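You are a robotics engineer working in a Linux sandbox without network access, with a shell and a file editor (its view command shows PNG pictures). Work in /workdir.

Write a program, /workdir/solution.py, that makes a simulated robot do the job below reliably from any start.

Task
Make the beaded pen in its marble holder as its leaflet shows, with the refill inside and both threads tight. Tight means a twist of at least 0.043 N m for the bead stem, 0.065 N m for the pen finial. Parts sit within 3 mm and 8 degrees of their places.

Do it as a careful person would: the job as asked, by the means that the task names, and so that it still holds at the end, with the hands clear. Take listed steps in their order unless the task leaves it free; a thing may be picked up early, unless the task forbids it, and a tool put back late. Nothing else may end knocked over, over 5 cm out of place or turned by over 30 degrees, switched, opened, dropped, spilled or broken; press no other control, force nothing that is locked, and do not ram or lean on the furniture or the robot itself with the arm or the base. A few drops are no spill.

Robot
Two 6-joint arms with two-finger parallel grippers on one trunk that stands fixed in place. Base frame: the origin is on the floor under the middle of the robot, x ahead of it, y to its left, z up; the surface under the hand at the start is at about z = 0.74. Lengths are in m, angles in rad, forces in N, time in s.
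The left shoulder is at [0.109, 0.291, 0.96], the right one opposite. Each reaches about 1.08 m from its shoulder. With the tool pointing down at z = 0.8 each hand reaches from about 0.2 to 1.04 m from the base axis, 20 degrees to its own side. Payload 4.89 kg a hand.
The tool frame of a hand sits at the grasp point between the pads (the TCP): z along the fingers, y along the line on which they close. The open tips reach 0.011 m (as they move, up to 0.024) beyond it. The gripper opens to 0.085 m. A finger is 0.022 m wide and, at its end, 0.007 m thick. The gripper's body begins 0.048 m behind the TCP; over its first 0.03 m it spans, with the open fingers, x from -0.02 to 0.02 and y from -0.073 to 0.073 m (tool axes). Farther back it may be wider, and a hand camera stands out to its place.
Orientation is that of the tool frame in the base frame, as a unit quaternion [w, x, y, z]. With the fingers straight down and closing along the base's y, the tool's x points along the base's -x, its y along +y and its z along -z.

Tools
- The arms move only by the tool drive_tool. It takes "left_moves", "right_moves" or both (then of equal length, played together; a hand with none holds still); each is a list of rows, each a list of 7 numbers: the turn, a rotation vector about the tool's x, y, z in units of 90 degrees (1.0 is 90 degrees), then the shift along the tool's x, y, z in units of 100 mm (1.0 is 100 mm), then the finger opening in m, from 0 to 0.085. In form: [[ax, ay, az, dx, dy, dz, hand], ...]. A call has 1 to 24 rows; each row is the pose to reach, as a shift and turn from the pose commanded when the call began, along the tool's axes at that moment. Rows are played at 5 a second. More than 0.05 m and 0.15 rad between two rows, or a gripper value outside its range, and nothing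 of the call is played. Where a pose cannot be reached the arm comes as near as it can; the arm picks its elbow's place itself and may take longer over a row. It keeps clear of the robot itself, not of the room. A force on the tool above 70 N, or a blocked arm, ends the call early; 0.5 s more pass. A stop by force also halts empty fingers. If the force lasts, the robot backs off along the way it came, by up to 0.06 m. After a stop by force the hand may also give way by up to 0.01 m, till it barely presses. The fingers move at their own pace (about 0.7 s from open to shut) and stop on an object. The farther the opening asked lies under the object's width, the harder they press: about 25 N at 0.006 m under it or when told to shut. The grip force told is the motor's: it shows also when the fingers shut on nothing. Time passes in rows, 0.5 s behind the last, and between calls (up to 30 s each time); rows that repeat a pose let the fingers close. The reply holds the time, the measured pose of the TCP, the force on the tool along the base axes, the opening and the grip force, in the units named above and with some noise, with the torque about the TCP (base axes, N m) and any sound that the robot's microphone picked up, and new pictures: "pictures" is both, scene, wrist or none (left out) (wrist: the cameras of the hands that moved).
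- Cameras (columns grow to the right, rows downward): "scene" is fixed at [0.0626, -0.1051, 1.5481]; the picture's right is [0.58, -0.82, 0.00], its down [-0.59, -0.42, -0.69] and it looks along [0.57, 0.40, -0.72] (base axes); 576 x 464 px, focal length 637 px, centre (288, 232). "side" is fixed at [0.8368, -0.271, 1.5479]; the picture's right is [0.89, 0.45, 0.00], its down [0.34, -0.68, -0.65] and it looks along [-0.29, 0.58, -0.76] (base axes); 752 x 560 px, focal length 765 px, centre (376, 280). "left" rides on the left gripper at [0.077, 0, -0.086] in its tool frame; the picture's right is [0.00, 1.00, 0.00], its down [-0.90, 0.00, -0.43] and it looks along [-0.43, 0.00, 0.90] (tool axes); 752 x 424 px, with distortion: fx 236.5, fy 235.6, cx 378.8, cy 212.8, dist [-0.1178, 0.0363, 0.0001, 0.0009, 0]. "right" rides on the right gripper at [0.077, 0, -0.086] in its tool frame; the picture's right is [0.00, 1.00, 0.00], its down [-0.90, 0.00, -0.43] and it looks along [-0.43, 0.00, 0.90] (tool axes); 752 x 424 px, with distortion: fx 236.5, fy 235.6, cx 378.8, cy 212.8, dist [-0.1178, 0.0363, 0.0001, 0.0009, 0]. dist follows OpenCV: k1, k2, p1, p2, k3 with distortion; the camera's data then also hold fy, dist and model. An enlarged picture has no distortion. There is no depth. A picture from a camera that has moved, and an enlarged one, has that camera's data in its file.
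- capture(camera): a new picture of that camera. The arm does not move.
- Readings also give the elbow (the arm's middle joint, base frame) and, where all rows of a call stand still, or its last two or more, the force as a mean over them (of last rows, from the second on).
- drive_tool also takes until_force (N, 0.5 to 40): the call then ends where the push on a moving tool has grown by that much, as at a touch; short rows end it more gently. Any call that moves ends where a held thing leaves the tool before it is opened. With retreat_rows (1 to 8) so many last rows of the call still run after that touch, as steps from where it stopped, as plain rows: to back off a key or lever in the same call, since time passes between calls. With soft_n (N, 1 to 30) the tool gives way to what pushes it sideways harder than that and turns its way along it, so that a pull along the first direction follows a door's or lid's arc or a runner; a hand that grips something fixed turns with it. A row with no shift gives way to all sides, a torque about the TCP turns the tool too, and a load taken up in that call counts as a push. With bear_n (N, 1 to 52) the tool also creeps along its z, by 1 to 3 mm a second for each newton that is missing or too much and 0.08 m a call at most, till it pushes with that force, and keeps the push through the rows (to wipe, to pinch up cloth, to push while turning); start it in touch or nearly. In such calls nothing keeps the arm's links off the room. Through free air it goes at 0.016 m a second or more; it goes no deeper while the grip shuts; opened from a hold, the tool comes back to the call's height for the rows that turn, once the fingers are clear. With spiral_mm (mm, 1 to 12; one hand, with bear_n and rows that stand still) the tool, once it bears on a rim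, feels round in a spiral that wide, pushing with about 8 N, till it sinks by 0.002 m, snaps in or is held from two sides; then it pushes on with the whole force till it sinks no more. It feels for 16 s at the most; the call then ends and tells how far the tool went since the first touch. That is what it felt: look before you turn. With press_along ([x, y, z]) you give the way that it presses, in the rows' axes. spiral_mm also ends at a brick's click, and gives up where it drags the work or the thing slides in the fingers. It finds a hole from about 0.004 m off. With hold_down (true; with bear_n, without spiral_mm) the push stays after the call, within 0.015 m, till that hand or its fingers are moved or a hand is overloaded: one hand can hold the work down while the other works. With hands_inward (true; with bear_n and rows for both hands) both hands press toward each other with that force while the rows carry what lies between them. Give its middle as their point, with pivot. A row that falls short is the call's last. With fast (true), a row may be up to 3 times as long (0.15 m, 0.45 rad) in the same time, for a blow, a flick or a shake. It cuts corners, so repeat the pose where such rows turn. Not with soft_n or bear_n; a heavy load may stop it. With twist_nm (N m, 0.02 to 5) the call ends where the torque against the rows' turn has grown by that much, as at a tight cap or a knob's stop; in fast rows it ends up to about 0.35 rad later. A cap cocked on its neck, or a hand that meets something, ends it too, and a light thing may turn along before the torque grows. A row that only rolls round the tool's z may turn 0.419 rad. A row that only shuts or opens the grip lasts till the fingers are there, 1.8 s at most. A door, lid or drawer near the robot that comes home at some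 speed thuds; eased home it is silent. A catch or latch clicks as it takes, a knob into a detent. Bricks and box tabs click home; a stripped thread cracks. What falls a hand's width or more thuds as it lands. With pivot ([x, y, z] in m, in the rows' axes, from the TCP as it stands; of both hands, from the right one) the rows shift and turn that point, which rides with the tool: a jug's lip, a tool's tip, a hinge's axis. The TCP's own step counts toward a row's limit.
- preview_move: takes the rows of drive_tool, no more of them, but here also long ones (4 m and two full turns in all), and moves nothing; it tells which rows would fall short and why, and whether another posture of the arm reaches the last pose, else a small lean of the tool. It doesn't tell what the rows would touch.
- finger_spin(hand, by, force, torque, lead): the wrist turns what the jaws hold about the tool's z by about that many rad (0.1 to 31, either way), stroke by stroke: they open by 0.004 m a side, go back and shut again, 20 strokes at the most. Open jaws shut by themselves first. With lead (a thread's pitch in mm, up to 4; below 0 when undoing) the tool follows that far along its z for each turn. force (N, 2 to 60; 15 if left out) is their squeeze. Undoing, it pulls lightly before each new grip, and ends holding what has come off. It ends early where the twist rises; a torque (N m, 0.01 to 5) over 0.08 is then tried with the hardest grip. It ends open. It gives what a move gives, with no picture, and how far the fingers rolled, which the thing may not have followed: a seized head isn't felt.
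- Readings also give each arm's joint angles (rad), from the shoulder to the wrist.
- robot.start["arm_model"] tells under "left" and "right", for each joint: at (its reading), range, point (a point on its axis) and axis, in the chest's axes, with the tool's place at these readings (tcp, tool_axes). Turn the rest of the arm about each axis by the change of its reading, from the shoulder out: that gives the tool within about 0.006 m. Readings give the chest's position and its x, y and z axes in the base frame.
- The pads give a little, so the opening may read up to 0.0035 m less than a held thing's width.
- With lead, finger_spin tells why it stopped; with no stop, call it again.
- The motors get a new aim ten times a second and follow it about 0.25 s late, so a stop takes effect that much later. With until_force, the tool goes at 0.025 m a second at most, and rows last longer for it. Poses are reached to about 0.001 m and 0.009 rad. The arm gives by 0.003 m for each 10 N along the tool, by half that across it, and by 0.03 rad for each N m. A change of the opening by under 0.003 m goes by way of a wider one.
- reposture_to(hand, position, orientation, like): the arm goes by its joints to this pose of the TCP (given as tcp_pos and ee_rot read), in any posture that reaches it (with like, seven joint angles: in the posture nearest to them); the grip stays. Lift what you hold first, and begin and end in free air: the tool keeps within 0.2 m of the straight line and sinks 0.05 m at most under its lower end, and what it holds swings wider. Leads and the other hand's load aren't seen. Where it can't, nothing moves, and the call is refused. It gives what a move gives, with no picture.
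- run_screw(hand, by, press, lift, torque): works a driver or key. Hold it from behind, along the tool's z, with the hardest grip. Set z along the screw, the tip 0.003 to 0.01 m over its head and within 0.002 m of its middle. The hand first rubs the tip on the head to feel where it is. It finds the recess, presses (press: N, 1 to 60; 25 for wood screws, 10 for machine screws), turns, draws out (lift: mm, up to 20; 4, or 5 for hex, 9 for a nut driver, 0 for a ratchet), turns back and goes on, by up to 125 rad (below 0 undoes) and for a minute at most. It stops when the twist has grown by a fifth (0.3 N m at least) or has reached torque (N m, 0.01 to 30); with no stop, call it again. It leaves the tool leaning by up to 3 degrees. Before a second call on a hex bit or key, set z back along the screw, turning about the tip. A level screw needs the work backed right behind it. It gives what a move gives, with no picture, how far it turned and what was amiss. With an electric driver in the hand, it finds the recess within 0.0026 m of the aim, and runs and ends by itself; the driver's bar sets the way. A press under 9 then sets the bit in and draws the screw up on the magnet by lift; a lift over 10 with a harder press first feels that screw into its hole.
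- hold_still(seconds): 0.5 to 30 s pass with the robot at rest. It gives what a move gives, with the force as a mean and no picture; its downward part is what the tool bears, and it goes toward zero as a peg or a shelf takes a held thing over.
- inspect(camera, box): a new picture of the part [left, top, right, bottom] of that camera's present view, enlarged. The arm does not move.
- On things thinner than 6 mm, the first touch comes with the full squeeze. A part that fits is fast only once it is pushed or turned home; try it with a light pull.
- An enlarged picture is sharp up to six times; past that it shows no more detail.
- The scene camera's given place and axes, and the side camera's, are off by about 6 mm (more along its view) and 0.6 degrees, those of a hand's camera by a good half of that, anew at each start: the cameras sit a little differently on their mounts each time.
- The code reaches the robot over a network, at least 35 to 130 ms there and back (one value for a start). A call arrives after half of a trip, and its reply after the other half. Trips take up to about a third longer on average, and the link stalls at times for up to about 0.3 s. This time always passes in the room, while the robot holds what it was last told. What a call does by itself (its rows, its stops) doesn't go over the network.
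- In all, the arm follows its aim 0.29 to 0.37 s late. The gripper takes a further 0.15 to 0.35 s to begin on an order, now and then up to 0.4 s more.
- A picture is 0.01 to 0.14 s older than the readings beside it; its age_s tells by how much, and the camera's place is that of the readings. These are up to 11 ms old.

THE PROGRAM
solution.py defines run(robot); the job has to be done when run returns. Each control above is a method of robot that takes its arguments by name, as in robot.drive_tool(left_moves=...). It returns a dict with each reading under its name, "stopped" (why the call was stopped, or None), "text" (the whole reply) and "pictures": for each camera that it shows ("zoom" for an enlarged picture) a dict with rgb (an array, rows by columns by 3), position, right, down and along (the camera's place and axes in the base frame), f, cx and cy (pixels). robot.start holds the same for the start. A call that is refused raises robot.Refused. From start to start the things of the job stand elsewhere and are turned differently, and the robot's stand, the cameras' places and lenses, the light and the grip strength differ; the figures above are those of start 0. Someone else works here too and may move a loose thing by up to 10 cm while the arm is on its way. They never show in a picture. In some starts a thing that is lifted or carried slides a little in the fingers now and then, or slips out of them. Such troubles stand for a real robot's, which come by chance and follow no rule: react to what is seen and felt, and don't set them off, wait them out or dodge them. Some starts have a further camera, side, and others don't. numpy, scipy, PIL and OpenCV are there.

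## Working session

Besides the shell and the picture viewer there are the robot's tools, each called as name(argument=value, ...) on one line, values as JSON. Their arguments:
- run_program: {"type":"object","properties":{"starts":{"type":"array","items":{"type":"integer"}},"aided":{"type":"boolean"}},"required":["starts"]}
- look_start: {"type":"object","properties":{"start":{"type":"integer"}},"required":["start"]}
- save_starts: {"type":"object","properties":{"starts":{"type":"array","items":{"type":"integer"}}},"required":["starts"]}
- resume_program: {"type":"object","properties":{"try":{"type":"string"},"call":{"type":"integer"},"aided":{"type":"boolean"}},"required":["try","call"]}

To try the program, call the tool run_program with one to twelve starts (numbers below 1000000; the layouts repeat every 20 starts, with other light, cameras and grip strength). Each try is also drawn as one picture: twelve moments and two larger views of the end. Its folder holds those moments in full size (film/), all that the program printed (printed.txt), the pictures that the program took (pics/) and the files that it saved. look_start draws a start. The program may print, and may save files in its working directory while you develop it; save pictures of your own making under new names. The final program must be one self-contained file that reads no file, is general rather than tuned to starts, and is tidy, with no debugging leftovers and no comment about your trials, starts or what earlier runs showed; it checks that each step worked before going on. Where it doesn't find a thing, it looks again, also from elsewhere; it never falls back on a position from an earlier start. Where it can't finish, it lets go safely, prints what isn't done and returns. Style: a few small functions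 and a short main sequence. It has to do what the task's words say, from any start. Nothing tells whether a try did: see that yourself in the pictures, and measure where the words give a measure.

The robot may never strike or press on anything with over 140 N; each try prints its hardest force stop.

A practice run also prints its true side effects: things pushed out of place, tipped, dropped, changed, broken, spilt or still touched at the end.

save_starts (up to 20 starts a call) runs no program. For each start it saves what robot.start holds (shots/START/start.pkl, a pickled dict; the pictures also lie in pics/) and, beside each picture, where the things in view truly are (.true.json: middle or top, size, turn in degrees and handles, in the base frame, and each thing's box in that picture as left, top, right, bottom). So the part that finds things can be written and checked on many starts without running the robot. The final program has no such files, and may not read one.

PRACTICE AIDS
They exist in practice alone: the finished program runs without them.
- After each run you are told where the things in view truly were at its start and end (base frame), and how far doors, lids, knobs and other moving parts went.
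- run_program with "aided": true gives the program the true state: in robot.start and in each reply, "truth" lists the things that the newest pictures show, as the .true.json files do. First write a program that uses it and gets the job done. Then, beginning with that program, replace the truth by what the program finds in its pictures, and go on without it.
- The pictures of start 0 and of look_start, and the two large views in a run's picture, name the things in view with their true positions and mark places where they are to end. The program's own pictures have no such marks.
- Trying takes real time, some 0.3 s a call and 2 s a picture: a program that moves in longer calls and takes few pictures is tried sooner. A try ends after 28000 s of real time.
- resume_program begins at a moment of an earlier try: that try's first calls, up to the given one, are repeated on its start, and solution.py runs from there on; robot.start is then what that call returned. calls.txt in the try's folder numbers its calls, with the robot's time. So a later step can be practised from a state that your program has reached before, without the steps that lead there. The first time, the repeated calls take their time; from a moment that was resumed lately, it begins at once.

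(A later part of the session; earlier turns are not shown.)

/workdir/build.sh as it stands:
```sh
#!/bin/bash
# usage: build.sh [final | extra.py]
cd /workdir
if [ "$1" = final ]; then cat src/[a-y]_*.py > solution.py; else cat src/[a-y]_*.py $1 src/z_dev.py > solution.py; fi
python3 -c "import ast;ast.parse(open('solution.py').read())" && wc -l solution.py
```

```bash
cd /workdir; cat dev/tleaf.py | head -30; python3 - <<'E'
import cv2,numpy as np
ims=[cv2.imread(f'/workdir/shots/{s}/pics/000_scene.png') for s in range(20)]
ims=[cv2.resize(i,(360,290),interpolation=cv2.INTER_AREA) for i in ims]
cv2.imwrite('/workdir/pics/m.png',np.vstack([np.hstack(ims[r*5:r*5+5]) for r in range(4)]))
E
```

```text
import json,glob,numpy as np
for n in range(20):
    T={}
    for f in glob.glob(f'/workdir/shots/{n}/pics/*.true.json'):
        d=json.load(open(f)); d=d if isinstance(d,list) else d.get('things',d)
        for t in d: T[(t['name'],tuple(t['centre']))]=t
    T=list(T.values())
    if n==0: print([(t['name'],t.get('size'),t['centre'][2]) for t in T if 'bead' not in t['name']]); print([t for t in T if 'leaflet' in t['name']])
    h=[t for t in T if 'holder' in t['name']][0]['centre']; l=[t for t in T if 'leaflet' in t['name']][0]
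    b=np.array([t['centre'][:2] for t in T if 'bead' in t['name'] and 'stem' not in t['name'] or 'finial' in t['name']])-h[:2]
    print(n,'leaf',np.round(np.array(l['centre'][:2])-h[:2],3),l.get('turn',l.get('yaw')),'far beads',np.round(b[b[:,0]>0.03],3).tolist(),'nearest pen %.3f'%np.linalg.norm(b,axis=1).min())
```

View /workdir/pics/m.png

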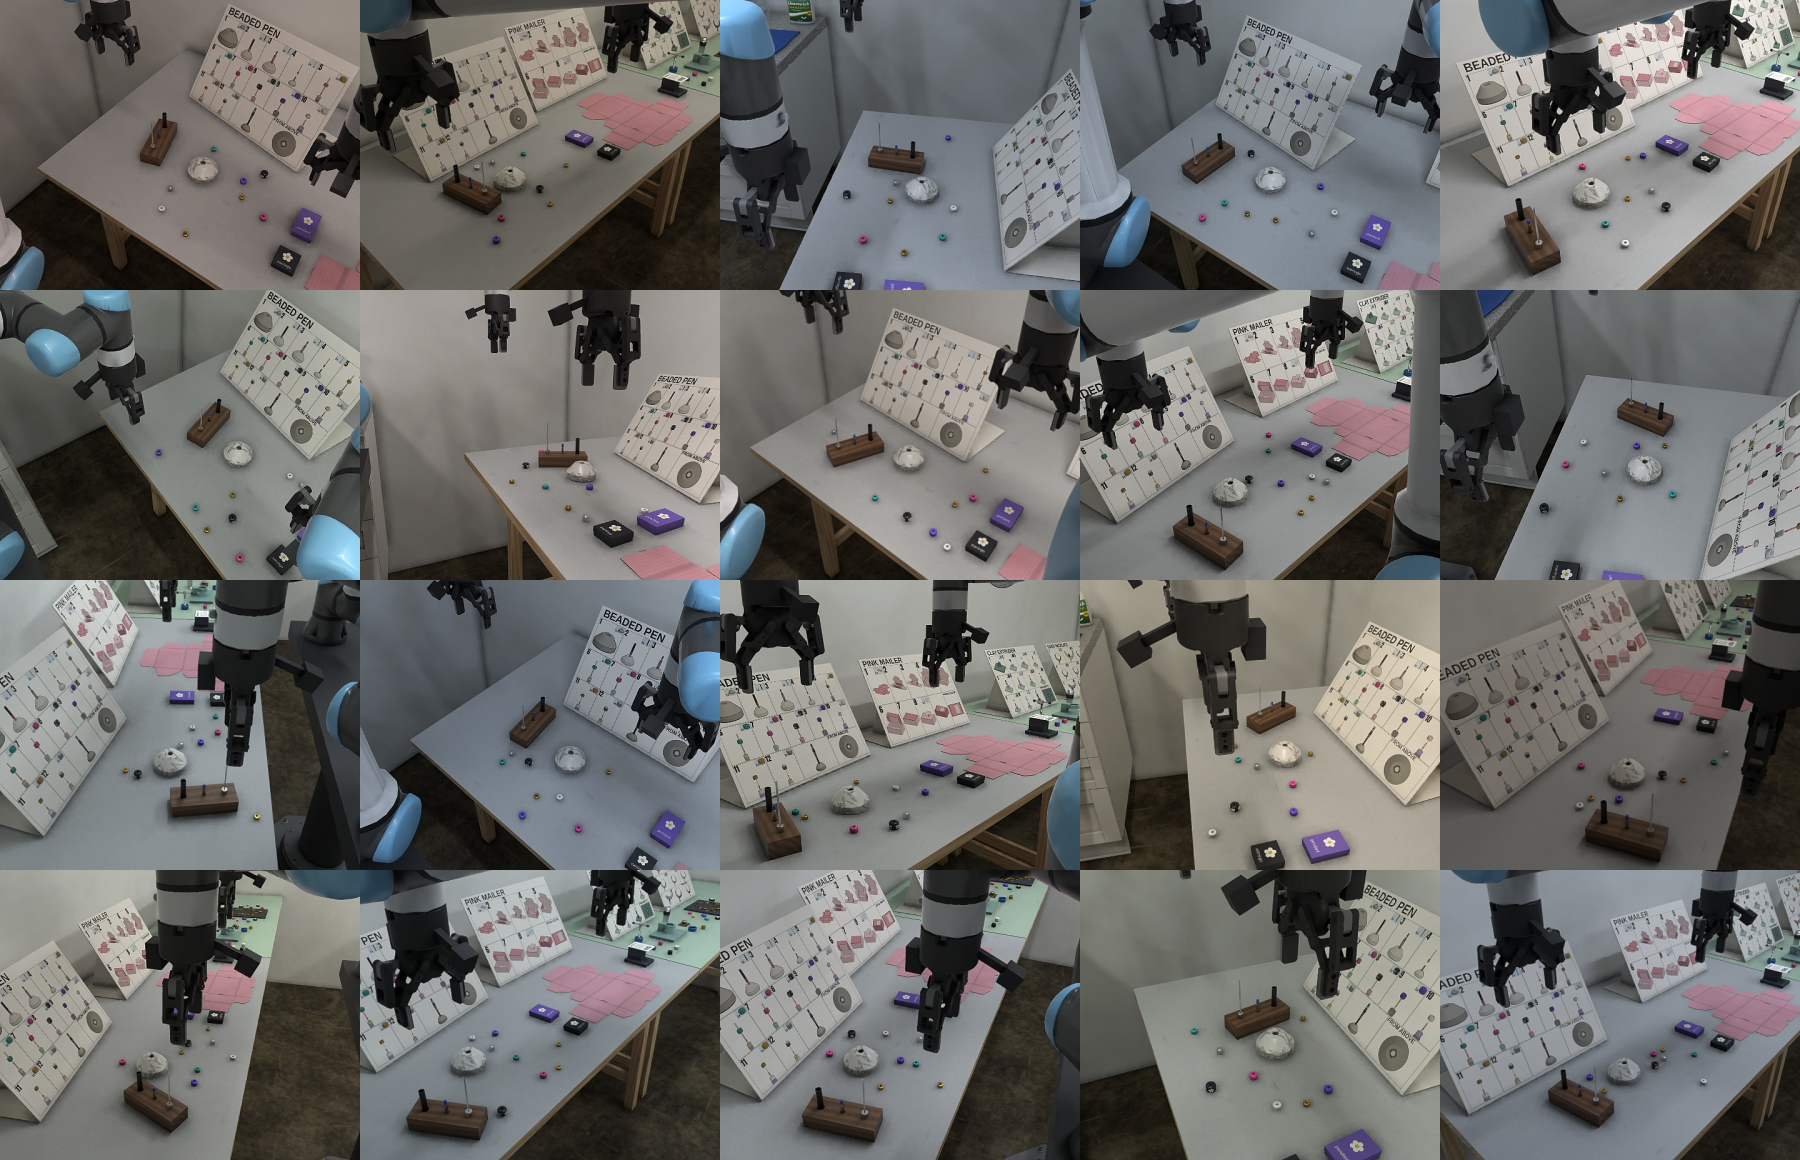

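```bash
cd /workdir; ./build.sh
```

```text
1168 solution.py
```

run_program(starts=[412,413,414,415,416,417,418,419,422,442,433,436])

```text
start 412: the program ran to its end; ended at 609 s after 361 calls; force stops 0; side effects: none; picture: runs/032_start412/film.png
truly, at the start (base frame, m): pen barrel middle [0.681, 0.392, 0.783], turned -106.0 degrees; ink refill middle [0.638, 0.404, 0.777], turned -106.0 degrees; brass spacer bead middle [0.66, 0.329, 0.744], turned -93.0 degrees; teal clay bead middle [0.692, 0.331, 0.745], turned 103.0 degrees; pink clay bead middle [0.548, 0.291, 0.746], turned -24.0 degrees; daisy clay bead middle [0.502, 0.229, 0.748], turned -92.0 degrees; purple clay bead middle [0.562, 0.07, 0.746], turned -142.0 degrees; white clay bead middle [0.628, 0.101, 0.745], turned -29.0 degrees; brass spacer bead middle [0.725, 0.142, 0.744], turned 67.0 degrees; bead stem middle [0.595, 0.416, 0.818], turned -106.0 degrees; pen finial middle [0.514, 0.182, 0.747], turned -80.0 degrees; pen parts block middle [0.638, 0.404, 0.757], turned -106.0 degrees; earring box middle [0.525, -0.058, 0.749], turned -86.0 degrees; pendant box middle [0.635, -0.058, 0.749], turned -86.0 degrees; pink mailer left inner wall middle [0.543, -0.143, 0.741], turned to -0.0 degrees (shut 90.0, open 0.0); pink mailer left wall top middle [0.543, -0.174, 0.741], turned to -0.0 degrees (shut 90.0, open 0.0)
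truly, at the end (base frame, m): pen barrel middle [0.636, 0.23, 0.785], turned -114.0 degrees; ink refill middle [0.636, 0.231, 0.786], turned -110.0 degrees; brass spacer bead middle [0.637, 0.23, 0.908], turned -17.0 degrees; teal clay bead middle [0.636, 0.23, 0.849], turned -123.0 degrees; pink clay bead middle [0.637, 0.23, 0.86], turned -108.0 degrees; daisy clay bead middle [0.636, 0.231, 0.874], turned -173.0 degrees; purple clay bead middle [0.637, 0.23, 0.888], turned 144.0 degrees; white clay bead middle [0.637, 0.23, 0.899], turned -115.0 degrees; brass spacer bead middle [0.637, 0.23, 0.84], turned -16.0 degrees; bead stem middle [0.637, 0.23, 0.869], turned 19.0 degrees; pen finial middle [0.637, 0.23, 0.92], turned 61.0 degrees; pink mailer left outer wall middle [0.543, -0.205, 0.741], turned to -0.0 degrees (shut 90.0, open 0.0); pink mailer left wall top middle [0.543, -0.174, 0.741], turned to -0.0 degrees (shut 90.0, open 0.0); pink mailer left back ear middle [0.621, -0.214, 0.741], turned to 0.0 degrees (shut 90.0, open 0.0); pink mailer left inner wall middle [0.543, -0.143, 0.741], turned to -0.0 degrees (shut 90.0, open 0.0); pink mailer left front ear middle [0.465, -0.214, 0.741], turned to -0.0 degrees (shut 90.0, open 0.0)
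truly, parts that move: pink mailer left inner wall turns from 90 (shut) to 0 (open) degrees: -0 at the start, -0 to -0 on the way, -0 at the end; pink mailer left wall top turns from 90 (shut) to 0 (open) degrees: -0 at the start, -0 to -0 on the way, -0 at the end; pink mailer left outer wall turns from 90 (shut) to 0 (open) degrees: -0 at the start, -0 to -0 on the way, -0 at the end; pink mailer left back ear turns from 90 (shut) to 0 (open) degrees: 0 at the start, 0 to 0 on the way, 0 at the end; pink mailer left front ear turns from 90 (shut) to 0 (open) degrees: -0 at the start, -0 to -0 on the way, -0 at the end
The pen is made.
sim 609 s, real 1902 s, 77 pictures

start 413: the program ran to its end; ended at 581 s after 358 calls; force stops 0; side effects: none; picture: runs/032_start413/film.png
truly, at the start (base frame, m): pen barrel middle [0.784, 0.431, 0.783], turned -60.0 degrees; ink refill middle [0.745, 0.408, 0.777], turned -60.0 degrees; brass spacer bead middle [0.621, 0.303, 0.744], turned 156.0 degrees; teal clay bead middle [0.619, 0.241, 0.745], turned -60.0 degrees; pink clay bead middle [0.726, 0.124, 0.746], turned 34.0 degrees; daisy clay bead middle [0.586, 0.079, 0.748], turned -122.0 degrees; purple clay bead middle [0.703, 0.042, 0.746], turned -70.0 degrees; white clay bead middle [0.534, 0.02, 0.745], turned 57.0 degrees; brass spacer bead middle [0.803, 0.229, 0.744], turned 34.0 degrees; bead stem middle [0.706, 0.386, 0.818], turned -60.0 degrees; pen finial middle [0.66, 0.204, 0.747], turned 21.0 degrees; earring box middle [0.625, -0.058, 0.749], turned -86.0 degrees; pink mailer left inner wall middle [0.643, -0.143, 0.741], turned to -0.0 degrees (shut 90.0, open 0.0); pendant box middle [0.735, -0.058, 0.749], turned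 -86.0 degrees; pink mailer left wall top middle [0.643, -0.174, 0.741], turned to -0.0 degrees (shut 90.0, open 0.0); pink mailer left outer wall middle [0.643, -0.205, 0.741], turned to -0.0 degrees (shut 90.0, open 0.0)
truly, at the end (base frame, m): pen barrel middle [0.735, 0.23, 0.785], turned -57.0 degrees; ink refill middle [0.735, 0.229, 0.786], turned -55.0 degrees; brass spacer bead middle [0.735, 0.229, 0.84], turned 61.0 degrees; teal clay bead middle [0.735, 0.23, 0.849], turned -130.0 degrees; pink clay bead middle [0.734, 0.229, 0.86], turned -48.0 degrees; daisy clay bead middle [0.734, 0.229, 0.874], turned 156.0 degrees; purple clay bead middle [0.734, 0.229, 0.888], turned -151.0 degrees; white clay bead middle [0.734, 0.229, 0.899], turned -24.0 degrees; brass spacer bead middle [0.734, 0.229, 0.908], turned -38.0 degrees; bead stem middle [0.735, 0.229, 0.869], turned 67.0 degrees; pen finial middle [0.734, 0.229, 0.92], turned 166.0 degrees; pink mailer left front ear middle [0.565, -0.214, 0.741], turned to -0.0 degrees (shut 90.0, open 0.0); pink mailer left outer wall middle [0.643, -0.205, 0.741], turned to -0.0 degrees (shut 90.0, open 0.0); pink mailer left wall top middle [0.643, -0.174, 0.741], turned to -0.0 degrees (shut 90.0, open 0.0); pink mailer front wall middle [0.563, -0.315, 0.741], turned to 0.0 degrees (shut 90.0, open 0.0); pink mailer left inner wall middle [0.643, -0.143, 0.741], turned to -0.0 degrees (shut 90.0, open 0.0)
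truly, parts that move: pink mailer left inner wall turns from 90 (shut) to 0 (open) degrees: -0 at the start, -0 to -0 on the way, -0 at the end; pink mailer left wall top turns from 90 (shut) to 0 (open) degrees: -0 at the start, -0 to -0 on the way, -0 at the end; pink mailer left outer wall turns from 90 (shut) to 0 (open) degrees: -0 at the start, -0 to -0 on the way, -0 at the end; pink mailer left front ear turns from 90 (shut) to 0 (open) degrees: -0 at the start, -0 to -0 on the way, -0 at the end; pink mailer front wall turns from 90 (shut) to 0 (open) degrees: 0 at the start, 0 to 0 on the way, 0 at the end
The pen is made.
sim 581 s, real 1829 s, 77 pictures

start 414: the program ran to its end; ended at 634 s after 390 calls; force stops 0; side effects: none; picture: runs/032_start414/film.png
truly, at the start (base frame, m): pen barrel middle [0.658, 0.454, 0.783], turned -86.0 degrees; ink refill middle [0.613, 0.451, 0.777], turned -86.0 degrees; brass spacer bead middle [0.728, 0.379, 0.744], turned 152.0 degrees; teal clay bead middle [0.519, 0.146, 0.745], turned -85.0 degrees; pink clay bead middle [0.799, 0.292, 0.746], turned -155.0 degrees; daisy clay bead middle [0.614, 0.247, 0.748], turned -124.0 degrees; purple clay bead middle [0.671, 0.359, 0.746], turned 96.0 degrees; white clay bead middle [0.736, 0.411, 0.745], turned 174.0 degrees; brass spacer bead middle [0.567, 0.24, 0.744], turned -62.0 degrees; bead stem middle [0.568, 0.447, 0.818], turned -86.0 degrees; pen finial middle [0.502, 0.097, 0.747], turned 65.0 degrees; earring box middle [0.575, -0.008, 0.749], turned -86.0 degrees; pen parts block middle [0.613, 0.451, 0.757], turned -86.0 degrees; pink mailer left inner wall middle [0.593, -0.093, 0.741], turned to -0.0 degrees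 (shut 90.0, open 0.0); pendant box middle [0.685, -0.008, 0.749], turned -86.0 degrees; pink mailer left wall top middle [0.593, -0.124, 0.741], turned to -0.0 degrees (shut 90.0, open 0.0)
truly, at the end (base frame, m): pen barrel middle [0.686, 0.279, 0.785], turned -81.0 degrees; ink refill middle [0.686, 0.279, 0.786], turned -88.0 degrees; brass spacer bead middle [0.687, 0.28, 0.84], turned -74.0 degrees; teal clay bead middle [0.687, 0.279, 0.849], turned -171.0 degrees; pink clay bead middle [0.686, 0.28, 0.86], turned -84.0 degrees; daisy clay bead middle [0.687, 0.28, 0.874], turned 159.0 degrees; purple clay bead middle [0.687, 0.28, 0.888], turned -177.0 degrees; white clay bead middle [0.687, 0.28, 0.899], turned 102.0 degrees; brass spacer bead middle [0.687, 0.28, 0.908], turned -137.0 degrees; bead stem middle [0.687, 0.28, 0.869], turned 82.0 degrees; pen finial middle [0.687, 0.28, 0.92], turned -148.0 degrees; pink mailer middle [0.593, -0.265, 0.741], turned -90.0 degrees; pink mailer front wall middle [0.513, -0.265, 0.741], turned to 0.0 degrees (shut 90.0, open 0.0); pink mailer left outer wall middle [0.593, -0.155, 0.741], turned to -0.0 degrees (shut 90.0, open 0.0); pink mailer left front ear middle [0.515, -0.164, 0.741], turned to -0.0 degrees (shut 90.0, open 0.0); pink mailer left wall top middle [0.593, -0.124, 0.741], turned to -0.0 degrees (shut 90.0, open 0.0)
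truly, parts that move: pink mailer left inner wall turns from 90 (shut) to 0 (open) degrees: -0 at the start, -0 to -0 on the way, -0 at the end; pink mailer left wall top turns from 90 (shut) to 0 (open) degrees: -0 at the start, -0 to -0 on the way, -0 at the end; pink mailer front wall turns from 90 (shut) to 0 (open) degrees: 0 at the start, 0 to 0 on the way, 0 at the end; pink mailer left front ear turns from 90 (shut) to 0 (open) degrees: -0 at the start, -0 to -0 on the way, -0 at the end; pink mailer left outer wall turns from 90 (shut) to 0 (open) degrees: -0 at the start, -0 to -0 on the way, -0 at the end
The pen is made.
sim 634 s, real 1956 s, 81 pictures

start 415: the program ran to its end; ended at 654 s after 378 calls; force stops 0; side effects: none; picture: runs/032_start415/film.png
truly, at the start (base frame, m): pen barrel middle [0.669, 0.345, 0.783], turned -114.0 degrees; ink refill middle [0.628, 0.363, 0.777], turned -114.0 degrees; brass spacer bead middle [0.586, 0.009, 0.744], turned 29.0 degrees; teal clay bead middle [0.57, 0.208, 0.745], turned 156.0 degrees; pink clay bead middle [0.769, 0.232, 0.746], turned 98.0 degrees; daisy clay bead middle [0.624, 0.103, 0.748], turned 33.0 degrees; purple clay bead middle [0.565, 0.26, 0.746], turned 152.0 degrees; white clay bead middle [0.49, 0.133, 0.745], turned -36.0 degrees; brass spacer bead middle [0.631, 0.145, 0.744], turned 97.0 degrees; bead stem middle [0.587, 0.381, 0.818], turned -114.0 degrees; pen finial middle [0.558, 0.076, 0.747], turned 151.0 degrees; earring box middle [0.575, -0.058, 0.749], turned -86.0 degrees; pink mailer left inner wall middle [0.593, -0.143, 0.741], turned to -0.0 degrees (shut 90.0, open 0.0); pendant box middle [0.685, -0.058, 0.749], turned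 -86.0 degrees; pen parts block middle [0.628, 0.363, 0.757], turned -114.0 degrees; pink mailer left wall top middle [0.593, -0.174, 0.741], turned to -0.0 degrees (shut 90.0, open 0.0)
truly, at the end (base frame, m): pen barrel middle [0.686, 0.23, 0.785], turned -115.0 degrees; ink refill middle [0.686, 0.23, 0.786], turned -117.0 degrees; brass spacer bead middle [0.687, 0.23, 0.84], turned -40.0 degrees; teal clay bead middle [0.687, 0.23, 0.849], turned 69.0 degrees; pink clay bead middle [0.686, 0.23, 0.86], turned 175.0 degrees; daisy clay bead middle [0.687, 0.231, 0.874], turned -50.0 degrees; purple clay bead middle [0.687, 0.23, 0.888], turned 66.0 degrees; white clay bead middle [0.687, 0.231, 0.899], turned -127.0 degrees; brass spacer bead middle [0.687, 0.231, 0.908], turned 2.0 degrees; bead stem middle [0.687, 0.23, 0.869], turned 18.0 degrees; pen finial middle [0.687, 0.23, 0.92], turned -70.0 degrees; pink mailer left outer wall middle [0.593, -0.205, 0.741], turned to -0.0 degrees (shut 90.0, open 0.0); pink mailer left front ear middle [0.515, -0.214, 0.741], turned to -0.0 degrees (shut 90.0, open 0.0); pink mailer left wall top middle [0.593, -0.174, 0.741], turned to -0.0 degrees (shut 90.0, open 0.0); pink mailer left inner wall middle [0.593, -0.143, 0.741], turned to -0.0 degrees (shut 90.0, open 0.0); pink mailer middle [0.593, -0.315, 0.741], turned -90.0 degrees
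truly, parts that move: pink mailer left inner wall turns from 90 (shut) to 0 (open) degrees: -0 at the start, -0 to -0 on the way, -0 at the end; pink mailer left wall top turns from 90 (shut) to 0 (open) degrees: -0 at the start, -0 to -0 on the way, -0 at the end; pink mailer left outer wall turns from 90 (shut) to 0 (open) degrees: -0 at the start, -0 to -0 on the way, -0 at the end; pink mailer left front ear turns from 90 (shut) to 0 (open) degrees: -0 at the start, -0 to -0 on the way, -0 at the end
The pen is made.
sim 654 s, real 2202 s, 81 pictures

start 416: the program ran to its end; ended at 627 s after 360 calls; force stops 0; side effects: none; picture: runs/032_start416/film.png
truly, at the start (base frame, m): pen barrel middle [0.668, 0.403, 0.783], turned -62.0 degrees; ink refill middle [0.629, 0.381, 0.777], turned -62.0 degrees; brass spacer bead middle [0.616, 0.033, 0.744], turned 149.0 degrees; teal clay bead middle [0.664, 0.142, 0.745], turned -142.0 degrees; pink clay bead middle [0.571, 0.153, 0.746], turned -87.0 degrees; daisy clay bead middle [0.566, 0.295, 0.748], turned -83.0 degrees; purple clay bead middle [0.777, 0.099, 0.746], turned -165.0 degrees; white clay bead middle [0.809, 0.152, 0.745], turned 72.0 degrees; brass spacer bead middle [0.561, 0.108, 0.744], turned 115.0 degrees; bead stem middle [0.589, 0.36, 0.818], turned -62.0 degrees; pen finial middle [0.738, 0.153, 0.747], turned 14.0 degrees; pen parts block middle [0.629, 0.381, 0.757], turned -62.0 degrees; earring box middle [0.625, -0.058, 0.749], turned -86.0 degrees; pink mailer left inner wall middle [0.643, -0.143, 0.741], turned to -0.0 degrees (shut 90.0, open 0.0); pink mailer left wall top middle [0.643, -0.174, 0.741], turned to -0.0 degrees (shut 90.0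, open 0.0); pink mailer left front ear middle [0.565, -0.214, 0.741], turned to -0.0 degrees (shut 90.0, open 0.0)
truly, at the end (base frame, m): pen barrel middle [0.735, 0.23, 0.785], turned -57.0 degrees; ink refill middle [0.735, 0.23, 0.786], turned -40.0 degrees; brass spacer bead middle [0.737, 0.232, 0.908], turned 58.0 degrees; teal clay bead middle [0.736, 0.23, 0.849], turned -69.0 degrees; pink clay bead middle [0.736, 0.231, 0.86], turned -177.0 degrees; daisy clay bead middle [0.736, 0.231, 0.874], turned -172.0 degrees; purple clay bead middle [0.737, 0.231, 0.888], turned 104.0 degrees; white clay bead middle [0.737, 0.231, 0.899], turned -15.0 degrees; brass spacer bead middle [0.736, 0.23, 0.84], turned -146.0 degrees; bead stem middle [0.736, 0.231, 0.869], turned 69.0 degrees; pen finial middle [0.736, 0.232, 0.92], turned -172.0 degrees; pink mailer left front ear middle [0.565, -0.214, 0.741], turned to -0.0 degrees (shut 90.0, open 0.0); pink mailer left outer wall middle [0.643, -0.205, 0.741], turned to -0.0 degrees (shut 90.0, open 0.0); pink mailer left wall top middle [0.643, -0.174, 0.741], turned to -0.0 degrees (shut 90.0, open 0.0); pink mailer front wall middle [0.563, -0.315, 0.741], turned to 0.0 degrees (shut 90.0, open 0.0); pink mailer left inner wall middle [0.643, -0.143, 0.741], turned to -0.0 degrees (shut 90.0, open 0.0)
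truly, parts that move: pink mailer left inner wall turns from 90 (shut) to 0 (open) degrees: -0 at the start, -0 to -0 on the way, -0 at the end; pink mailer left wall top turns from 90 (shut) to 0 (open) degrees: -0 at the start, -0 to -0 on the way, -0 at the end; pink mailer left front ear turns from 90 (shut) to 0 (open) degrees: -0 at the start, -0 to -0 on the way, -0 at the end; pink mailer left outer wall turns from 90 (shut) to 0 (open) degrees: -0 at the start, -0 to -0 on the way, -0 at the end; pink mailer front wall turns from 90 (shut) to 0 (open) degrees: 0 at the start, 0 to 0 on the way, 0 at the end
The pen is made.
sim 627 s, real 1910 s, 80 pictures

start 417: the program ran to its end; ended at 746 s after 451 calls; force stops 0; side effects: none; picture: runs/032_start417/film.png
truly, at the start (base frame, m): pen barrel middle [0.582, 0.503, 0.783], turned -81.0 degrees; ink refill middle [0.537, 0.496, 0.777], turned -81.0 degrees; brass spacer bead middle [0.512, 0.381, 0.744], turned 90.0 degrees; teal clay bead middle [0.469, 0.282, 0.745], turned -108.0 degrees; pink clay bead middle [0.669, 0.333, 0.746], turned -33.0 degrees; daisy clay bead middle [0.657, 0.246, 0.748], turned 123.0 degrees; purple clay bead middle [0.506, 0.286, 0.746], turned -50.0 degrees; white clay bead middle [0.58, 0.208, 0.745], turned 174.0 degrees; brass spacer bead middle [0.396, 0.323, 0.744], turned 117.0 degrees; bead stem middle [0.493, 0.489, 0.818], turned -81.0 degrees; pen finial middle [0.493, 0.194, 0.747], turned -75.0 degrees; pen parts block middle [0.537, 0.496, 0.757], turned -81.0 degrees; earring box middle [0.475, 0.042, 0.749], turned -86.0 degrees; marble pen holder middle [0.585, 0.33, 0.761], turned -90.0 degrees; pink mailer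 left inner wall middle [0.493, -0.043, 0.741], turned to -0.0 degrees (shut 90.0, open 0.0); pendant box middle [0.585, 0.042, 0.749], turned -86.0 degrees
truly, at the end (base frame, m): pen barrel middle [0.586, 0.33, 0.785], turned -75.0 degrees; ink refill middle [0.586, 0.33, 0.786], turned -78.0 degrees; brass spacer bead middle [0.586, 0.33, 0.84], turned 11.0 degrees; teal clay bead middle [0.586, 0.33, 0.849], turned 178.0 degrees; pink clay bead middle [0.586, 0.33, 0.86], turned 47.0 degrees; daisy clay bead middle [0.586, 0.33, 0.874], turned 46.0 degrees; purple clay bead middle [0.586, 0.33, 0.888], turned -125.0 degrees; white clay bead middle [0.586, 0.33, 0.899], turned 102.0 degrees; brass spacer bead middle [0.586, 0.33, 0.908], turned 41.0 degrees; bead stem middle [0.587, 0.33, 0.869], turned 78.0 degrees; pen finial middle [0.587, 0.33, 0.92], turned 69.0 degrees; pink mailer back wall middle [0.573, -0.215, 0.741], turned to -0.0 degrees (shut 90.0, open 0.0); pink mailer middle [0.493, -0.215, 0.741], turned -90.0 degrees; pink mailer lid middle [0.652, -0.215, 0.741], turned to -0.0 degrees (shut 90.0, open 0.0); pink mailer left back ear middle [0.571, -0.114, 0.741], turned to 0.0 degrees (shut 90.0, open 0.0); pink mailer right lid wing middle [0.653, -0.309, 0.741], turned to 0.0 degrees (shut 90.0, open 0.0)
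truly, parts that move: pink mailer left inner wall turns from 90 (shut) to 0 (open) degrees: -0 at the start, -0 to -0 on the way, -0 at the end; pink mailer back wall turns from 90 (shut) to 0 (open) degrees: -0 at the start, -0 to -0 on the way, -0 at the end; pink mailer lid turns from 90 (shut) to 0 (open) degrees: -0 at the start, -0 to -0 on the way, -0 at the end; pink mailer right back ear turns from 90 (shut) to 0 (open) degrees: 0 at the start, 0 to 0 on the way, 0 at the end; pink mailer left back ear turns from 90 (shut) to 0 (open) degrees: 0 at the start, 0 to 0 on the way, 0 at the end; pink mailer right lid wing turns from 90 (shut) to 0 (open) degrees: 0 at the start, 0 to 0 on the way, 0 at the end
Trouble with the finished pen: it keeps leaning.
The pen is made.
sim 746 s, real 2251 s, 95 pictures

start 418: the program ran to its end; ended at 700 s after 410 calls; force stops 0; side effects: none; picture: runs/032_start418/film.png
truly, at the start (base frame, m): pen barrel middle [0.681, 0.337, 0.783], turned -80.0 degrees; ink refill middle [0.637, 0.329, 0.777], turned -80.0 degrees; brass spacer bead middle [0.74, 0.299, 0.744], turned -170.0 degrees; teal clay bead middle [0.492, 0.35, 0.745], turned 162.0 degrees; pink clay bead middle [0.559, 0.164, 0.746], turned 40.0 degrees; daisy clay bead middle [0.473, 0.166, 0.748], turned -13.0 degrees; purple clay bead middle [0.673, 0.076, 0.746], turned 153.0 degrees; white clay bead middle [0.568, 0.078, 0.745], turned 61.0 degrees; brass spacer bead middle [0.62, 0.063, 0.744], turned 157.0 degrees; bead stem middle [0.592, 0.321, 0.818], turned -80.0 degrees; pen finial middle [0.523, 0.261, 0.747], turned -46.0 degrees; earring box middle [0.525, -0.058, 0.749], turned -86.0 degrees; pendant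 box middle [0.635, -0.058, 0.749], turned -86.0 degrees; pen parts block middle [0.637, 0.329, 0.757], turned -80.0 degrees; pink mailer left inner wall middle [0.543, -0.143, 0.741], turned to -0.0 degrees (shut 90.0, open 0.0); pink mailer left wall top middle [0.543, -0.174, 0.741], turned to -0.0 degrees (shut 90.0, open 0.0)
truly, at the end (base frame, m): pen barrel middle [0.635, 0.23, 0.785], turned -71.0 degrees; ink refill middle [0.635, 0.23, 0.786], turned -87.0 degrees; brass spacer bead middle [0.636, 0.23, 0.84], turned -114.0 degrees; teal clay bead middle [0.636, 0.23, 0.849], turned 72.0 degrees; pink clay bead middle [0.636, 0.23, 0.86], turned -53.0 degrees; daisy clay bead middle [0.636, 0.23, 0.874], turned -106.0 degrees; purple clay bead middle [0.636, 0.23, 0.888], turned -149.0 degrees; white clay bead middle [0.636, 0.23, 0.899], turned -40.0 degrees; brass spacer bead middle [0.636, 0.23, 0.908], turned 62.0 degrees; bead stem middle [0.636, 0.23, 0.869], turned 68.0 degrees; pen finial middle [0.636, 0.23, 0.92], turned 51.0 degrees; pink mailer left outer wall middle [0.543, -0.205, 0.741], turned to -0.0 degrees (shut 90.0, open 0.0); pink mailer left wall top middle [0.543, -0.174, 0.741], turned to -0.0 degrees (shut 90.0, open 0.0); pink mailer left back ear middle [0.621, -0.214, 0.741], turned to 0.0 degrees (shut 90.0, open 0.0); pink mailer left inner wall middle [0.543, -0.143, 0.741], turned to -0.0 degrees (shut 90.0, open 0.0); pink mailer left front ear middle [0.465, -0.214, 0.741], turned to -0.0 degrees (shut 90.0, open 0.0)
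truly, parts that move: pink mailer left inner wall turns from 90 (shut) to 0 (open) degrees: -0 at the start, -0 to -0 on the way, -0 at the end; pink mailer left wall top turns from 90 (shut) to 0 (open) degrees: -0 at the start, -0 to -0 on the way, -0 at the end; pink mailer left outer wall turns from 90 (shut) to 0 (open) degrees: -0 at the start, -0 to -0 on the way, -0 at the end; pink mailer left back ear turns from 90 (shut) to 0 (open) degrees: 0 at the start, 0 to 0 on the way, 0 at the end; pink mailer left front ear turns from 90 (shut) to 0 (open) degrees: -0 at the start, -0 to -0 on the way, -0 at the end
Trouble with the stem: it slipped out of the fingers.
The pen is made.
sim 700 s, real 2297 s, 90 pictures

start 419: the program ran to its end; ended at 707 s after 421 calls; force stops 0; side effects: none; picture: runs/032_start419/film.png
truly, at the start (base frame, m): pen barrel middle [0.676, 0.384, 0.783], turned -82.0 degrees; ink refill middle [0.632, 0.378, 0.777], turned -82.0 degrees; brass spacer bead middle [0.629, 0.308, 0.744], turned 92.0 degrees; teal clay bead middle [0.554, 0.038, 0.745], turned 26.0 degrees; pink clay bead middle [0.635, 0.112, 0.746], turned 89.0 degrees; daisy clay bead middle [0.601, 0.151, 0.748], turned -28.0 degrees; purple clay bead middle [0.69, 0.297, 0.746], turned -95.0 degrees; white clay bead middle [0.474, 0.122, 0.745], turned 147.0 degrees; brass spacer bead middle [0.631, 0.077, 0.744], turned 88.0 degrees; bead stem middle [0.587, 0.371, 0.818], turned -82.0 degrees; pen finial middle [0.603, 0.11, 0.747], turned 91.0 degrees; earring box middle [0.525, -0.058, 0.749], turned -86.0 degrees; pendant box middle [0.635, -0.058, 0.749], turned -86.0 degrees; pink mailer left inner wall middle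 [0.543, -0.143, 0.741], turned to -0.0 degrees (shut 90.0, open 0.0); pen parts block middle [0.632, 0.378, 0.757], turned -82.0 degrees; pink mailer left wall top middle [0.543, -0.174, 0.741], turned to -0.0 degrees (shut 90.0, open 0.0)
truly, at the end (base frame, m): pen barrel middle [0.635, 0.23, 0.785], turned -79.0 degrees; ink refill middle [0.636, 0.23, 0.786], turned -78.0 degrees; brass spacer bead middle [0.636, 0.232, 0.908], turned 169.0 degrees; teal clay bead middle [0.636, 0.231, 0.849], turned -59.0 degrees; pink clay bead middle [0.636, 0.231, 0.86], turned 2.0 degrees; daisy clay bead middle [0.636, 0.231, 0.874], turned 44.0 degrees; purple clay bead middle [0.636, 0.231, 0.888], turned -178.0 degrees; white clay bead middle [0.637, 0.231, 0.899], turned -142.0 degrees; brass spacer bead middle [0.636, 0.231, 0.84], turned -171.0 degrees; bead stem middle [0.636, 0.231, 0.869], turned 69.0 degrees; pen finial middle [0.636, 0.231, 0.92], turned -133.0 degrees; pink mailer left outer wall middle [0.543, -0.205, 0.741], turned to -0.0 degrees (shut 90.0, open 0.0); pink mailer left wall top middle [0.543, -0.174, 0.741], turned to -0.0 degrees (shut 90.0, open 0.0); pink mailer left back ear middle [0.621, -0.214, 0.741], turned to 0.0 degrees (shut 90.0, open 0.0); pink mailer left inner wall middle [0.543, -0.143, 0.741], turned to -0.0 degrees (shut 90.0, open 0.0); pink mailer middle [0.543, -0.315, 0.741], turned -90.0 degrees
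truly, parts that move: pink mailer left inner wall turns from 90 (shut) to 0 (open) degrees: -0 at the start, -0 to -0 on the way, -0 at the end; pink mailer left wall top turns from 90 (shut) to 0 (open) degrees: -0 at the start, -0 to -0 on the way, -0 at the end; pink mailer left outer wall turns from 90 (shut) to 0 (open) degrees: -0 at the start, -0 to -0 on the way, -0 at the end; pink mailer left back ear turns from 90 (shut) to 0 (open) degrees: 0 at the start, 0 to 0 on the way, 0 at the end; pink mailer left front ear turns from 90 (shut) to 0 (open) degrees: -0 at the start, -0 to -0 on the way, -0 at the end
The pen is made.
sim 707 s, real 2149 s, 92 pictures

start 422: the program ran to its end; ended at 644 s after 392 calls; force stops 0; side effects: none; picture: runs/032_start422/film.png
truly, at the start (base frame, m): pen barrel middle [0.798, 0.332, 0.783], turned -93.0 degrees; ink refill middle [0.754, 0.334, 0.777], turned -93.0 degrees; brass spacer bead middle [0.764, 0.188, 0.744], turned -82.0 degrees; teal clay bead middle [0.898, 0.096, 0.745], turned -131.0 degrees; pink clay bead middle [0.728, 0.059, 0.746], turned 1.0 degrees; daisy clay bead middle [0.655, 0.188, 0.748], turned 96.0 degrees; purple clay bead middle [0.887, 0.478, 0.746], turned -36.0 degrees; white clay bead middle [0.917, 0.186, 0.745], turned -151.0 degrees; brass spacer bead middle [0.821, 0.041, 0.744], turned 47.0 degrees; bead stem middle [0.709, 0.337, 0.818], turned -93.0 degrees; pen finial middle [0.767, 0.253, 0.747], turned 148.0 degrees; pink mailer left front ear middle [0.665, -0.215, 0.741], turned to -0.0 degrees (shut 90.0, open 0.0); earring box middle [0.725, -0.058, 0.749], turned -86.0 degrees; pink mailer left inner wall middle [0.743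, -0.143, 0.741], turned to -0.0 degrees (shut 90.0, open 0.0); pink mailer left wall top middle [0.743, -0.174, 0.741], turned to -0.0 degrees (shut 90.0, open 0.0); pink mailer left outer wall middle [0.743, -0.205, 0.741], turned to -0.0 degrees (shut 90.0, open 0.0)
truly, at the end (base frame, m): pen barrel middle [0.836, 0.23, 0.785], turned -86.0 degrees; ink refill middle [0.836, 0.23, 0.786], turned -89.0 degrees; brass spacer bead middle [0.837, 0.23, 0.84], turned 171.0 degrees; teal clay bead middle [0.836, 0.23, 0.849], turned 149.0 degrees; pink clay bead middle [0.836, 0.231, 0.86], turned 86.0 degrees; daisy clay bead middle [0.836, 0.231, 0.874], turned 10.0 degrees; purple clay bead middle [0.836, 0.231, 0.888], turned -119.0 degrees; white clay bead middle [0.836, 0.231, 0.899], turned 127.0 degrees; brass spacer bead middle [0.837, 0.231, 0.908], turned -36.0 degrees; bead stem middle [0.836, 0.23, 0.869], turned 18.0 degrees; pen finial middle [0.837, 0.231, 0.92], turned -70.0 degrees; pink mailer left front ear middle [0.665, -0.215, 0.741], turned to -0.0 degrees (shut 90.0, open 0.0); pink mailer front wall middle [0.663, -0.315, 0.741], turned to 0.0 degrees (shut 90.0, open 0.0); marble pen holder middle [0.835, 0.23, 0.761], turned -90.0 degrees; pink mailer left outer wall middle [0.743, -0.205, 0.741], turned to -0.0 degrees (shut 90.0, open 0.0); pink mailer left wall top middle [0.743, -0.174, 0.741], turned to -0.0 degrees (shut 90.0, open 0.0)
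truly, parts that move: pink mailer left front ear turns from 90 (shut) to 0 (open) degrees: -0 at the start, -0 to -0 on the way, -0 at the end; pink mailer left inner wall turns from 90 (shut) to 0 (open) degrees: -0 at the start, -0 to -0 on the way, -0 at the end; pink mailer left wall top turns from 90 (shut) to 0 (open) degrees: -0 at the start, -0 to -0 on the way, -0 at the end; pink mailer left outer wall turns from 90 (shut) to 0 (open) degrees: -0 at the start, -0 to -0 on the way, -0 at the end; pink mailer front wall turns from 90 (shut) to 0 (open) degrees: 0 at the start, 0 to 0 on the way, 0 at the end
The pen is made.
sim 644 s, real 2216 s, 85 pictures

start 442: the program ran to its end; ended at 605 s after 363 calls; force stops 0; side effects: none; picture: runs/032_start442/film.png
truly, at the start (base frame, m): pen barrel middle [0.798, 0.332, 0.783], turned -93.0 degrees; ink refill middle [0.754, 0.334, 0.777], turned -93.0 degrees; brass spacer bead middle [0.764, 0.188, 0.744], turned -82.0 degrees; teal clay bead middle [0.898, 0.096, 0.745], turned -131.0 degrees; pink clay bead middle [0.728, 0.059, 0.746], turned 1.0 degrees; daisy clay bead middle [0.655, 0.188, 0.748], turned 96.0 degrees; purple clay bead middle [0.887, 0.478, 0.746], turned -36.0 degrees; white clay bead middle [0.917, 0.186, 0.745], turned -151.0 degrees; brass spacer bead middle [0.821, 0.041, 0.744], turned 47.0 degrees; bead stem middle [0.709, 0.337, 0.818], turned -93.0 degrees; pen finial middle [0.767, 0.253, 0.747], turned 148.0 degrees; pen parts block middle [0.754, 0.334, 0.757], turned -93.0 degrees; earring box middle [0.725, -0.058, 0.749], turned -86.0 degrees; pink mailer left front ear middle [0.665, -0.215, 0.741], turned to -0.0 degrees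 (shut 90.0, open 0.0); pink mailer left inner wall middle [0.743, -0.143, 0.741], turned to -0.0 degrees (shut 90.0, open 0.0); pink mailer left wall top middle [0.743, -0.174, 0.741], turned to -0.0 degrees (shut 90.0, open 0.0)
truly, at the end (base frame, m): pen barrel middle [0.835, 0.23, 0.785], turned -89.0 degrees; ink refill middle [0.835, 0.23, 0.786], turned -88.0 degrees; brass spacer bead middle [0.836, 0.23, 0.84], turned 164.0 degrees; teal clay bead middle [0.836, 0.23, 0.849], turned 143.0 degrees; pink clay bead middle [0.836, 0.231, 0.86], turned -82.0 degrees; daisy clay bead middle [0.836, 0.231, 0.874], turned 8.0 degrees; purple clay bead middle [0.836, 0.23, 0.888], turned -123.0 degrees; white clay bead middle [0.836, 0.231, 0.899], turned 125.0 degrees; brass spacer bead middle [0.836, 0.23, 0.908], turned -36.0 degrees; bead stem middle [0.836, 0.23, 0.869], turned 12.0 degrees; pen finial middle [0.836, 0.231, 0.92], turned -76.0 degrees; pink mailer left front ear middle [0.665, -0.215, 0.741], turned to -0.0 degrees (shut 90.0, open 0.0); pink mailer front wall middle [0.663, -0.315, 0.741], turned to 0.0 degrees (shut 90.0, open 0.0); marble pen holder middle [0.835, 0.23, 0.761], turned -90.0 degrees; pink mailer left outer wall middle [0.743, -0.205, 0.741], turned to -0.0 degrees (shut 90.0, open 0.0); pink mailer left wall top middle [0.743, -0.174, 0.741], turned to -0.0 degrees (shut 90.0, open 0.0)
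truly, parts that move: pink mailer left front ear turns from 90 (shut) to 0 (open) degrees: -0 at the start, -0 to -0 on the way, -0 at the end; pink mailer left inner wall turns from 90 (shut) to 0 (open) degrees: -0 at the start, -0 to -0 on the way, -0 at the end; pink mailer left wall top turns from 90 (shut) to 0 (open) degrees: -0 at the start, -0 to -0 on the way, -0 at the end; pink mailer front wall turns from 90 (shut) to 0 (open) degrees: 0 at the start, 0 to 0 on the way, 0 at the end; pink mailer left outer wall turns from 90 (shut) to 0 (open) degrees: -0 at the start, -0 to -0 on the way, -0 at the end
The pen is made.
sim 605 s, real 1902 s, 82 pictures

start 433: the program ran to its end; ended at 692 s after 382 calls; force stops 0; side effects: none; picture: runs/032_start433/film.png
truly, at the start (base frame, m): pen barrel middle [0.784, 0.431, 0.783], turned -60.0 degrees; ink refill middle [0.745, 0.408, 0.777], turned -60.0 degrees; brass spacer bead middle [0.621, 0.303, 0.744], turned 156.0 degrees; teal clay bead middle [0.619, 0.241, 0.745], turned -60.0 degrees; pink clay bead middle [0.726, 0.124, 0.746], turned 34.0 degrees; daisy clay bead middle [0.586, 0.079, 0.748], turned -122.0 degrees; purple clay bead middle [0.703, 0.042, 0.746], turned -70.0 degrees; white clay bead middle [0.534, 0.02, 0.745], turned 57.0 degrees; brass spacer bead middle [0.803, 0.229, 0.744], turned 34.0 degrees; bead stem middle [0.706, 0.386, 0.818], turned -60.0 degrees; pen finial middle [0.66, 0.204, 0.747], turned 21.0 degrees; earring box middle [0.625, -0.058, 0.749], turned -86.0 degrees; pink mailer left inner wall middle [0.643, -0.143, 0.741], turned to -0.0 degrees (shut 90.0, open 0.0); pink mailer left wall top middle [0.643, -0.174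, 0.741], turned to -0.0 degrees (shut 90.0, open 0.0); pink mailer left front ear middle [0.565, -0.214, 0.741], turned to -0.0 degrees (shut 90.0, open 0.0); pink mailer left outer wall middle [0.643, -0.205, 0.741], turned to -0.0 degrees (shut 90.0, open 0.0)
truly, at the end (base frame, m): pen barrel middle [0.735, 0.23, 0.785], turned -51.0 degrees; ink refill middle [0.736, 0.23, 0.786], turned -31.0 degrees; brass spacer bead middle [0.737, 0.231, 0.84], turned 46.0 degrees; teal clay bead middle [0.737, 0.232, 0.849], turned -130.0 degrees; pink clay bead middle [0.737, 0.232, 0.86], turned -43.0 degrees; daisy clay bead middle [0.738, 0.232, 0.874], turned 157.0 degrees; purple clay bead middle [0.738, 0.233, 0.888], turned -156.0 degrees; white clay bead middle [0.739, 0.233, 0.899], turned -24.0 degrees; brass spacer bead middle [0.853, -0.01, 0.746], turned 135.0 degrees; bead stem middle [0.737, 0.232, 0.869], turned 77.0 degrees; pen finial middle [0.66, 0.204, 0.747], turned 21.0 degrees; pendant box middle [0.735, -0.058, 0.749], turned -86.0 degrees; pink mailer left front ear middle [0.565, -0.214, 0.741], turned to -0.0 degrees (shut 90.0, open 0.0); pink mailer left outer wall middle [0.643, -0.205, 0.741], turned to -0.0 degrees (shut 90.0, open 0.0); pink mailer front wall middle [0.563, -0.315, 0.741], turned to 0.0 degrees (shut 90.0, open 0.0); pink mailer left wall top middle [0.643, -0.174, 0.741], turned to -0.0 degrees (shut 90.0, open 0.0)
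truly, parts that move: pink mailer left inner wall turns from 90 (shut) to 0 (open) degrees: -0 at the start, -0 to -0 on the way, -0 at the end; pink mailer left wall top turns from 90 (shut) to 0 (open) degrees: -0 at the start, -0 to -0 on the way, -0 at the end; pink mailer left front ear turns from 90 (shut) to 0 (open) degrees: -0 at the start, -0 to -0 on the way, -0 at the end; pink mailer left outer wall turns from 90 (shut) to 0 (open) degrees: -0 at the start, -0 to -0 on the way, -0 at the end; pink mailer front wall turns from 90 (shut) to 0 (open) degrees: 0 at the start, 0 to 0 on the way, 0 at the end; pink mailer left lid wing turns from 90 (shut) to 0 (open) degrees: 0 at the start, 0 to 0 on the way, 0 at the end; pink mailer left back ear turns from 90 (shut) to 0 (open) degrees: 0 at the start, 0 to 0 on the way, 0 at the end
Trouble with the brass bead: it is not seen on the stem.
Trouble with the brass bead: the left hand was stopped on its way.
Trouble with the brass bead: the left hand was stopped on its way.
Trouble with the brass bead: the left hand was stopped on its way.
Trouble with the brass bead: the left hand was stopped on its way.
Trouble with the brass bead: the left hand was stopped on its way.
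Not done, these are not in place: brass bead, finial, finished pen.
sim 692 s, real 1768 s, 85 pictures

start 436: the program ran to its end; ended at 581 s after 352 calls; force stops 0; side effects: none; picture: runs/032_start436/film.png
truly, at the start (base frame, m): pen barrel middle [0.668, 0.403, 0.783], turned -62.0 degrees; ink refill middle [0.629, 0.381, 0.777], turned -62.0 degrees; brass spacer bead middle [0.616, 0.033, 0.744], turned 149.0 degrees; teal clay bead middle [0.664, 0.142, 0.745], turned -142.0 degrees; pink clay bead middle [0.571, 0.153, 0.746], turned -87.0 degrees; daisy clay bead middle [0.566, 0.295, 0.748], turned -83.0 degrees; purple clay bead middle [0.777, 0.099, 0.746], turned -165.0 degrees; white clay bead middle [0.809, 0.152, 0.745], turned 72.0 degrees; brass spacer bead middle [0.561, 0.108, 0.744], turned 115.0 degrees; bead stem middle [0.589, 0.36, 0.818], turned -62.0 degrees; pen finial middle [0.738, 0.153, 0.747], turned 14.0 degrees; pink mailer left front ear middle [0.565, -0.214, 0.741], turned to -0.0 degrees (shut 90.0, open 0.0); earring box middle [0.625, -0.058, 0.749], turned -86.0 degrees; pink mailer left inner wall middle [0.643, -0.143, 0.741], turned to -0.0 degrees (shut 90.0, open 0.0); pink mailer left wall top middle [0.643, -0.174, 0.741], turned to -0.0 degrees (shut 90.0, open 0.0); pink mailer left outer wall middle [0.643, -0.205, 0.741], turned to -0.0 degrees (shut 90.0, open 0.0)
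truly, at the end (base frame, m): pen barrel middle [0.736, 0.229, 0.785], turned -59.0 degrees; ink refill middle [0.736, 0.229, 0.786], turned -56.0 degrees; brass spacer bead middle [0.736, 0.23, 0.84], turned 44.0 degrees; teal clay bead middle [0.736, 0.23, 0.849], turned 146.0 degrees; pink clay bead middle [0.736, 0.23, 0.86], turned -176.0 degrees; daisy clay bead middle [0.736, 0.23, 0.874], turned -170.0 degrees; purple clay bead middle [0.736, 0.23, 0.888], turned 106.0 degrees; white clay bead middle [0.737, 0.23, 0.899], turned -13.0 degrees; brass spacer bead middle [0.737, 0.23, 0.908], turned 30.0 degrees; bead stem middle [0.736, 0.23, 0.869], turned 66.0 degrees; pen finial middle [0.736, 0.23, 0.92], turned -164.0 degrees; pink mailer left front ear middle [0.565, -0.214, 0.741], turned to -0.0 degrees (shut 90.0, open 0.0); pink mailer left outer wall middle [0.643, -0.205, 0.741], turned to -0.0 degrees (shut 90.0, open 0.0); pink mailer front wall middle [0.563, -0.315, 0.741], turned to 0.0 degrees (shut 90.0, open 0.0); pink mailer left wall top middle [0.643, -0.174, 0.741], turned to -0.0 degrees (shut 90.0, open 0.0); pink mailer left inner wall middle [0.643, -0.143, 0.741], turned to -0.0 degrees (shut 90.0, open 0.0)
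truly, parts that move: pink mailer left front ear turns from 90 (shut) to 0 (open) degrees: -0 at the start, -0 to -0 on the way, -0 at the end; pink mailer left inner wall turns from 90 (shut) to 0 (open) degrees: -0 at the start, -0 to -0 on the way, -0 at the end; pink mailer left wall top turns from 90 (shut) to 0 (open) degrees: -0 at the start, -0 to -0 on the way, -0 at the end; pink mailer left outer wall turns from 90 (shut) to 0 (open) degrees: -0 at the start, -0 to -0 on the way, -0 at the end; pink mailer front wall turns from 90 (shut) to 0 (open) degrees: 0 at the start, 0 to 0 on the way, 0 at the end
The pen is made.
sim 581 s, real 1735 s, 77 pictures
```

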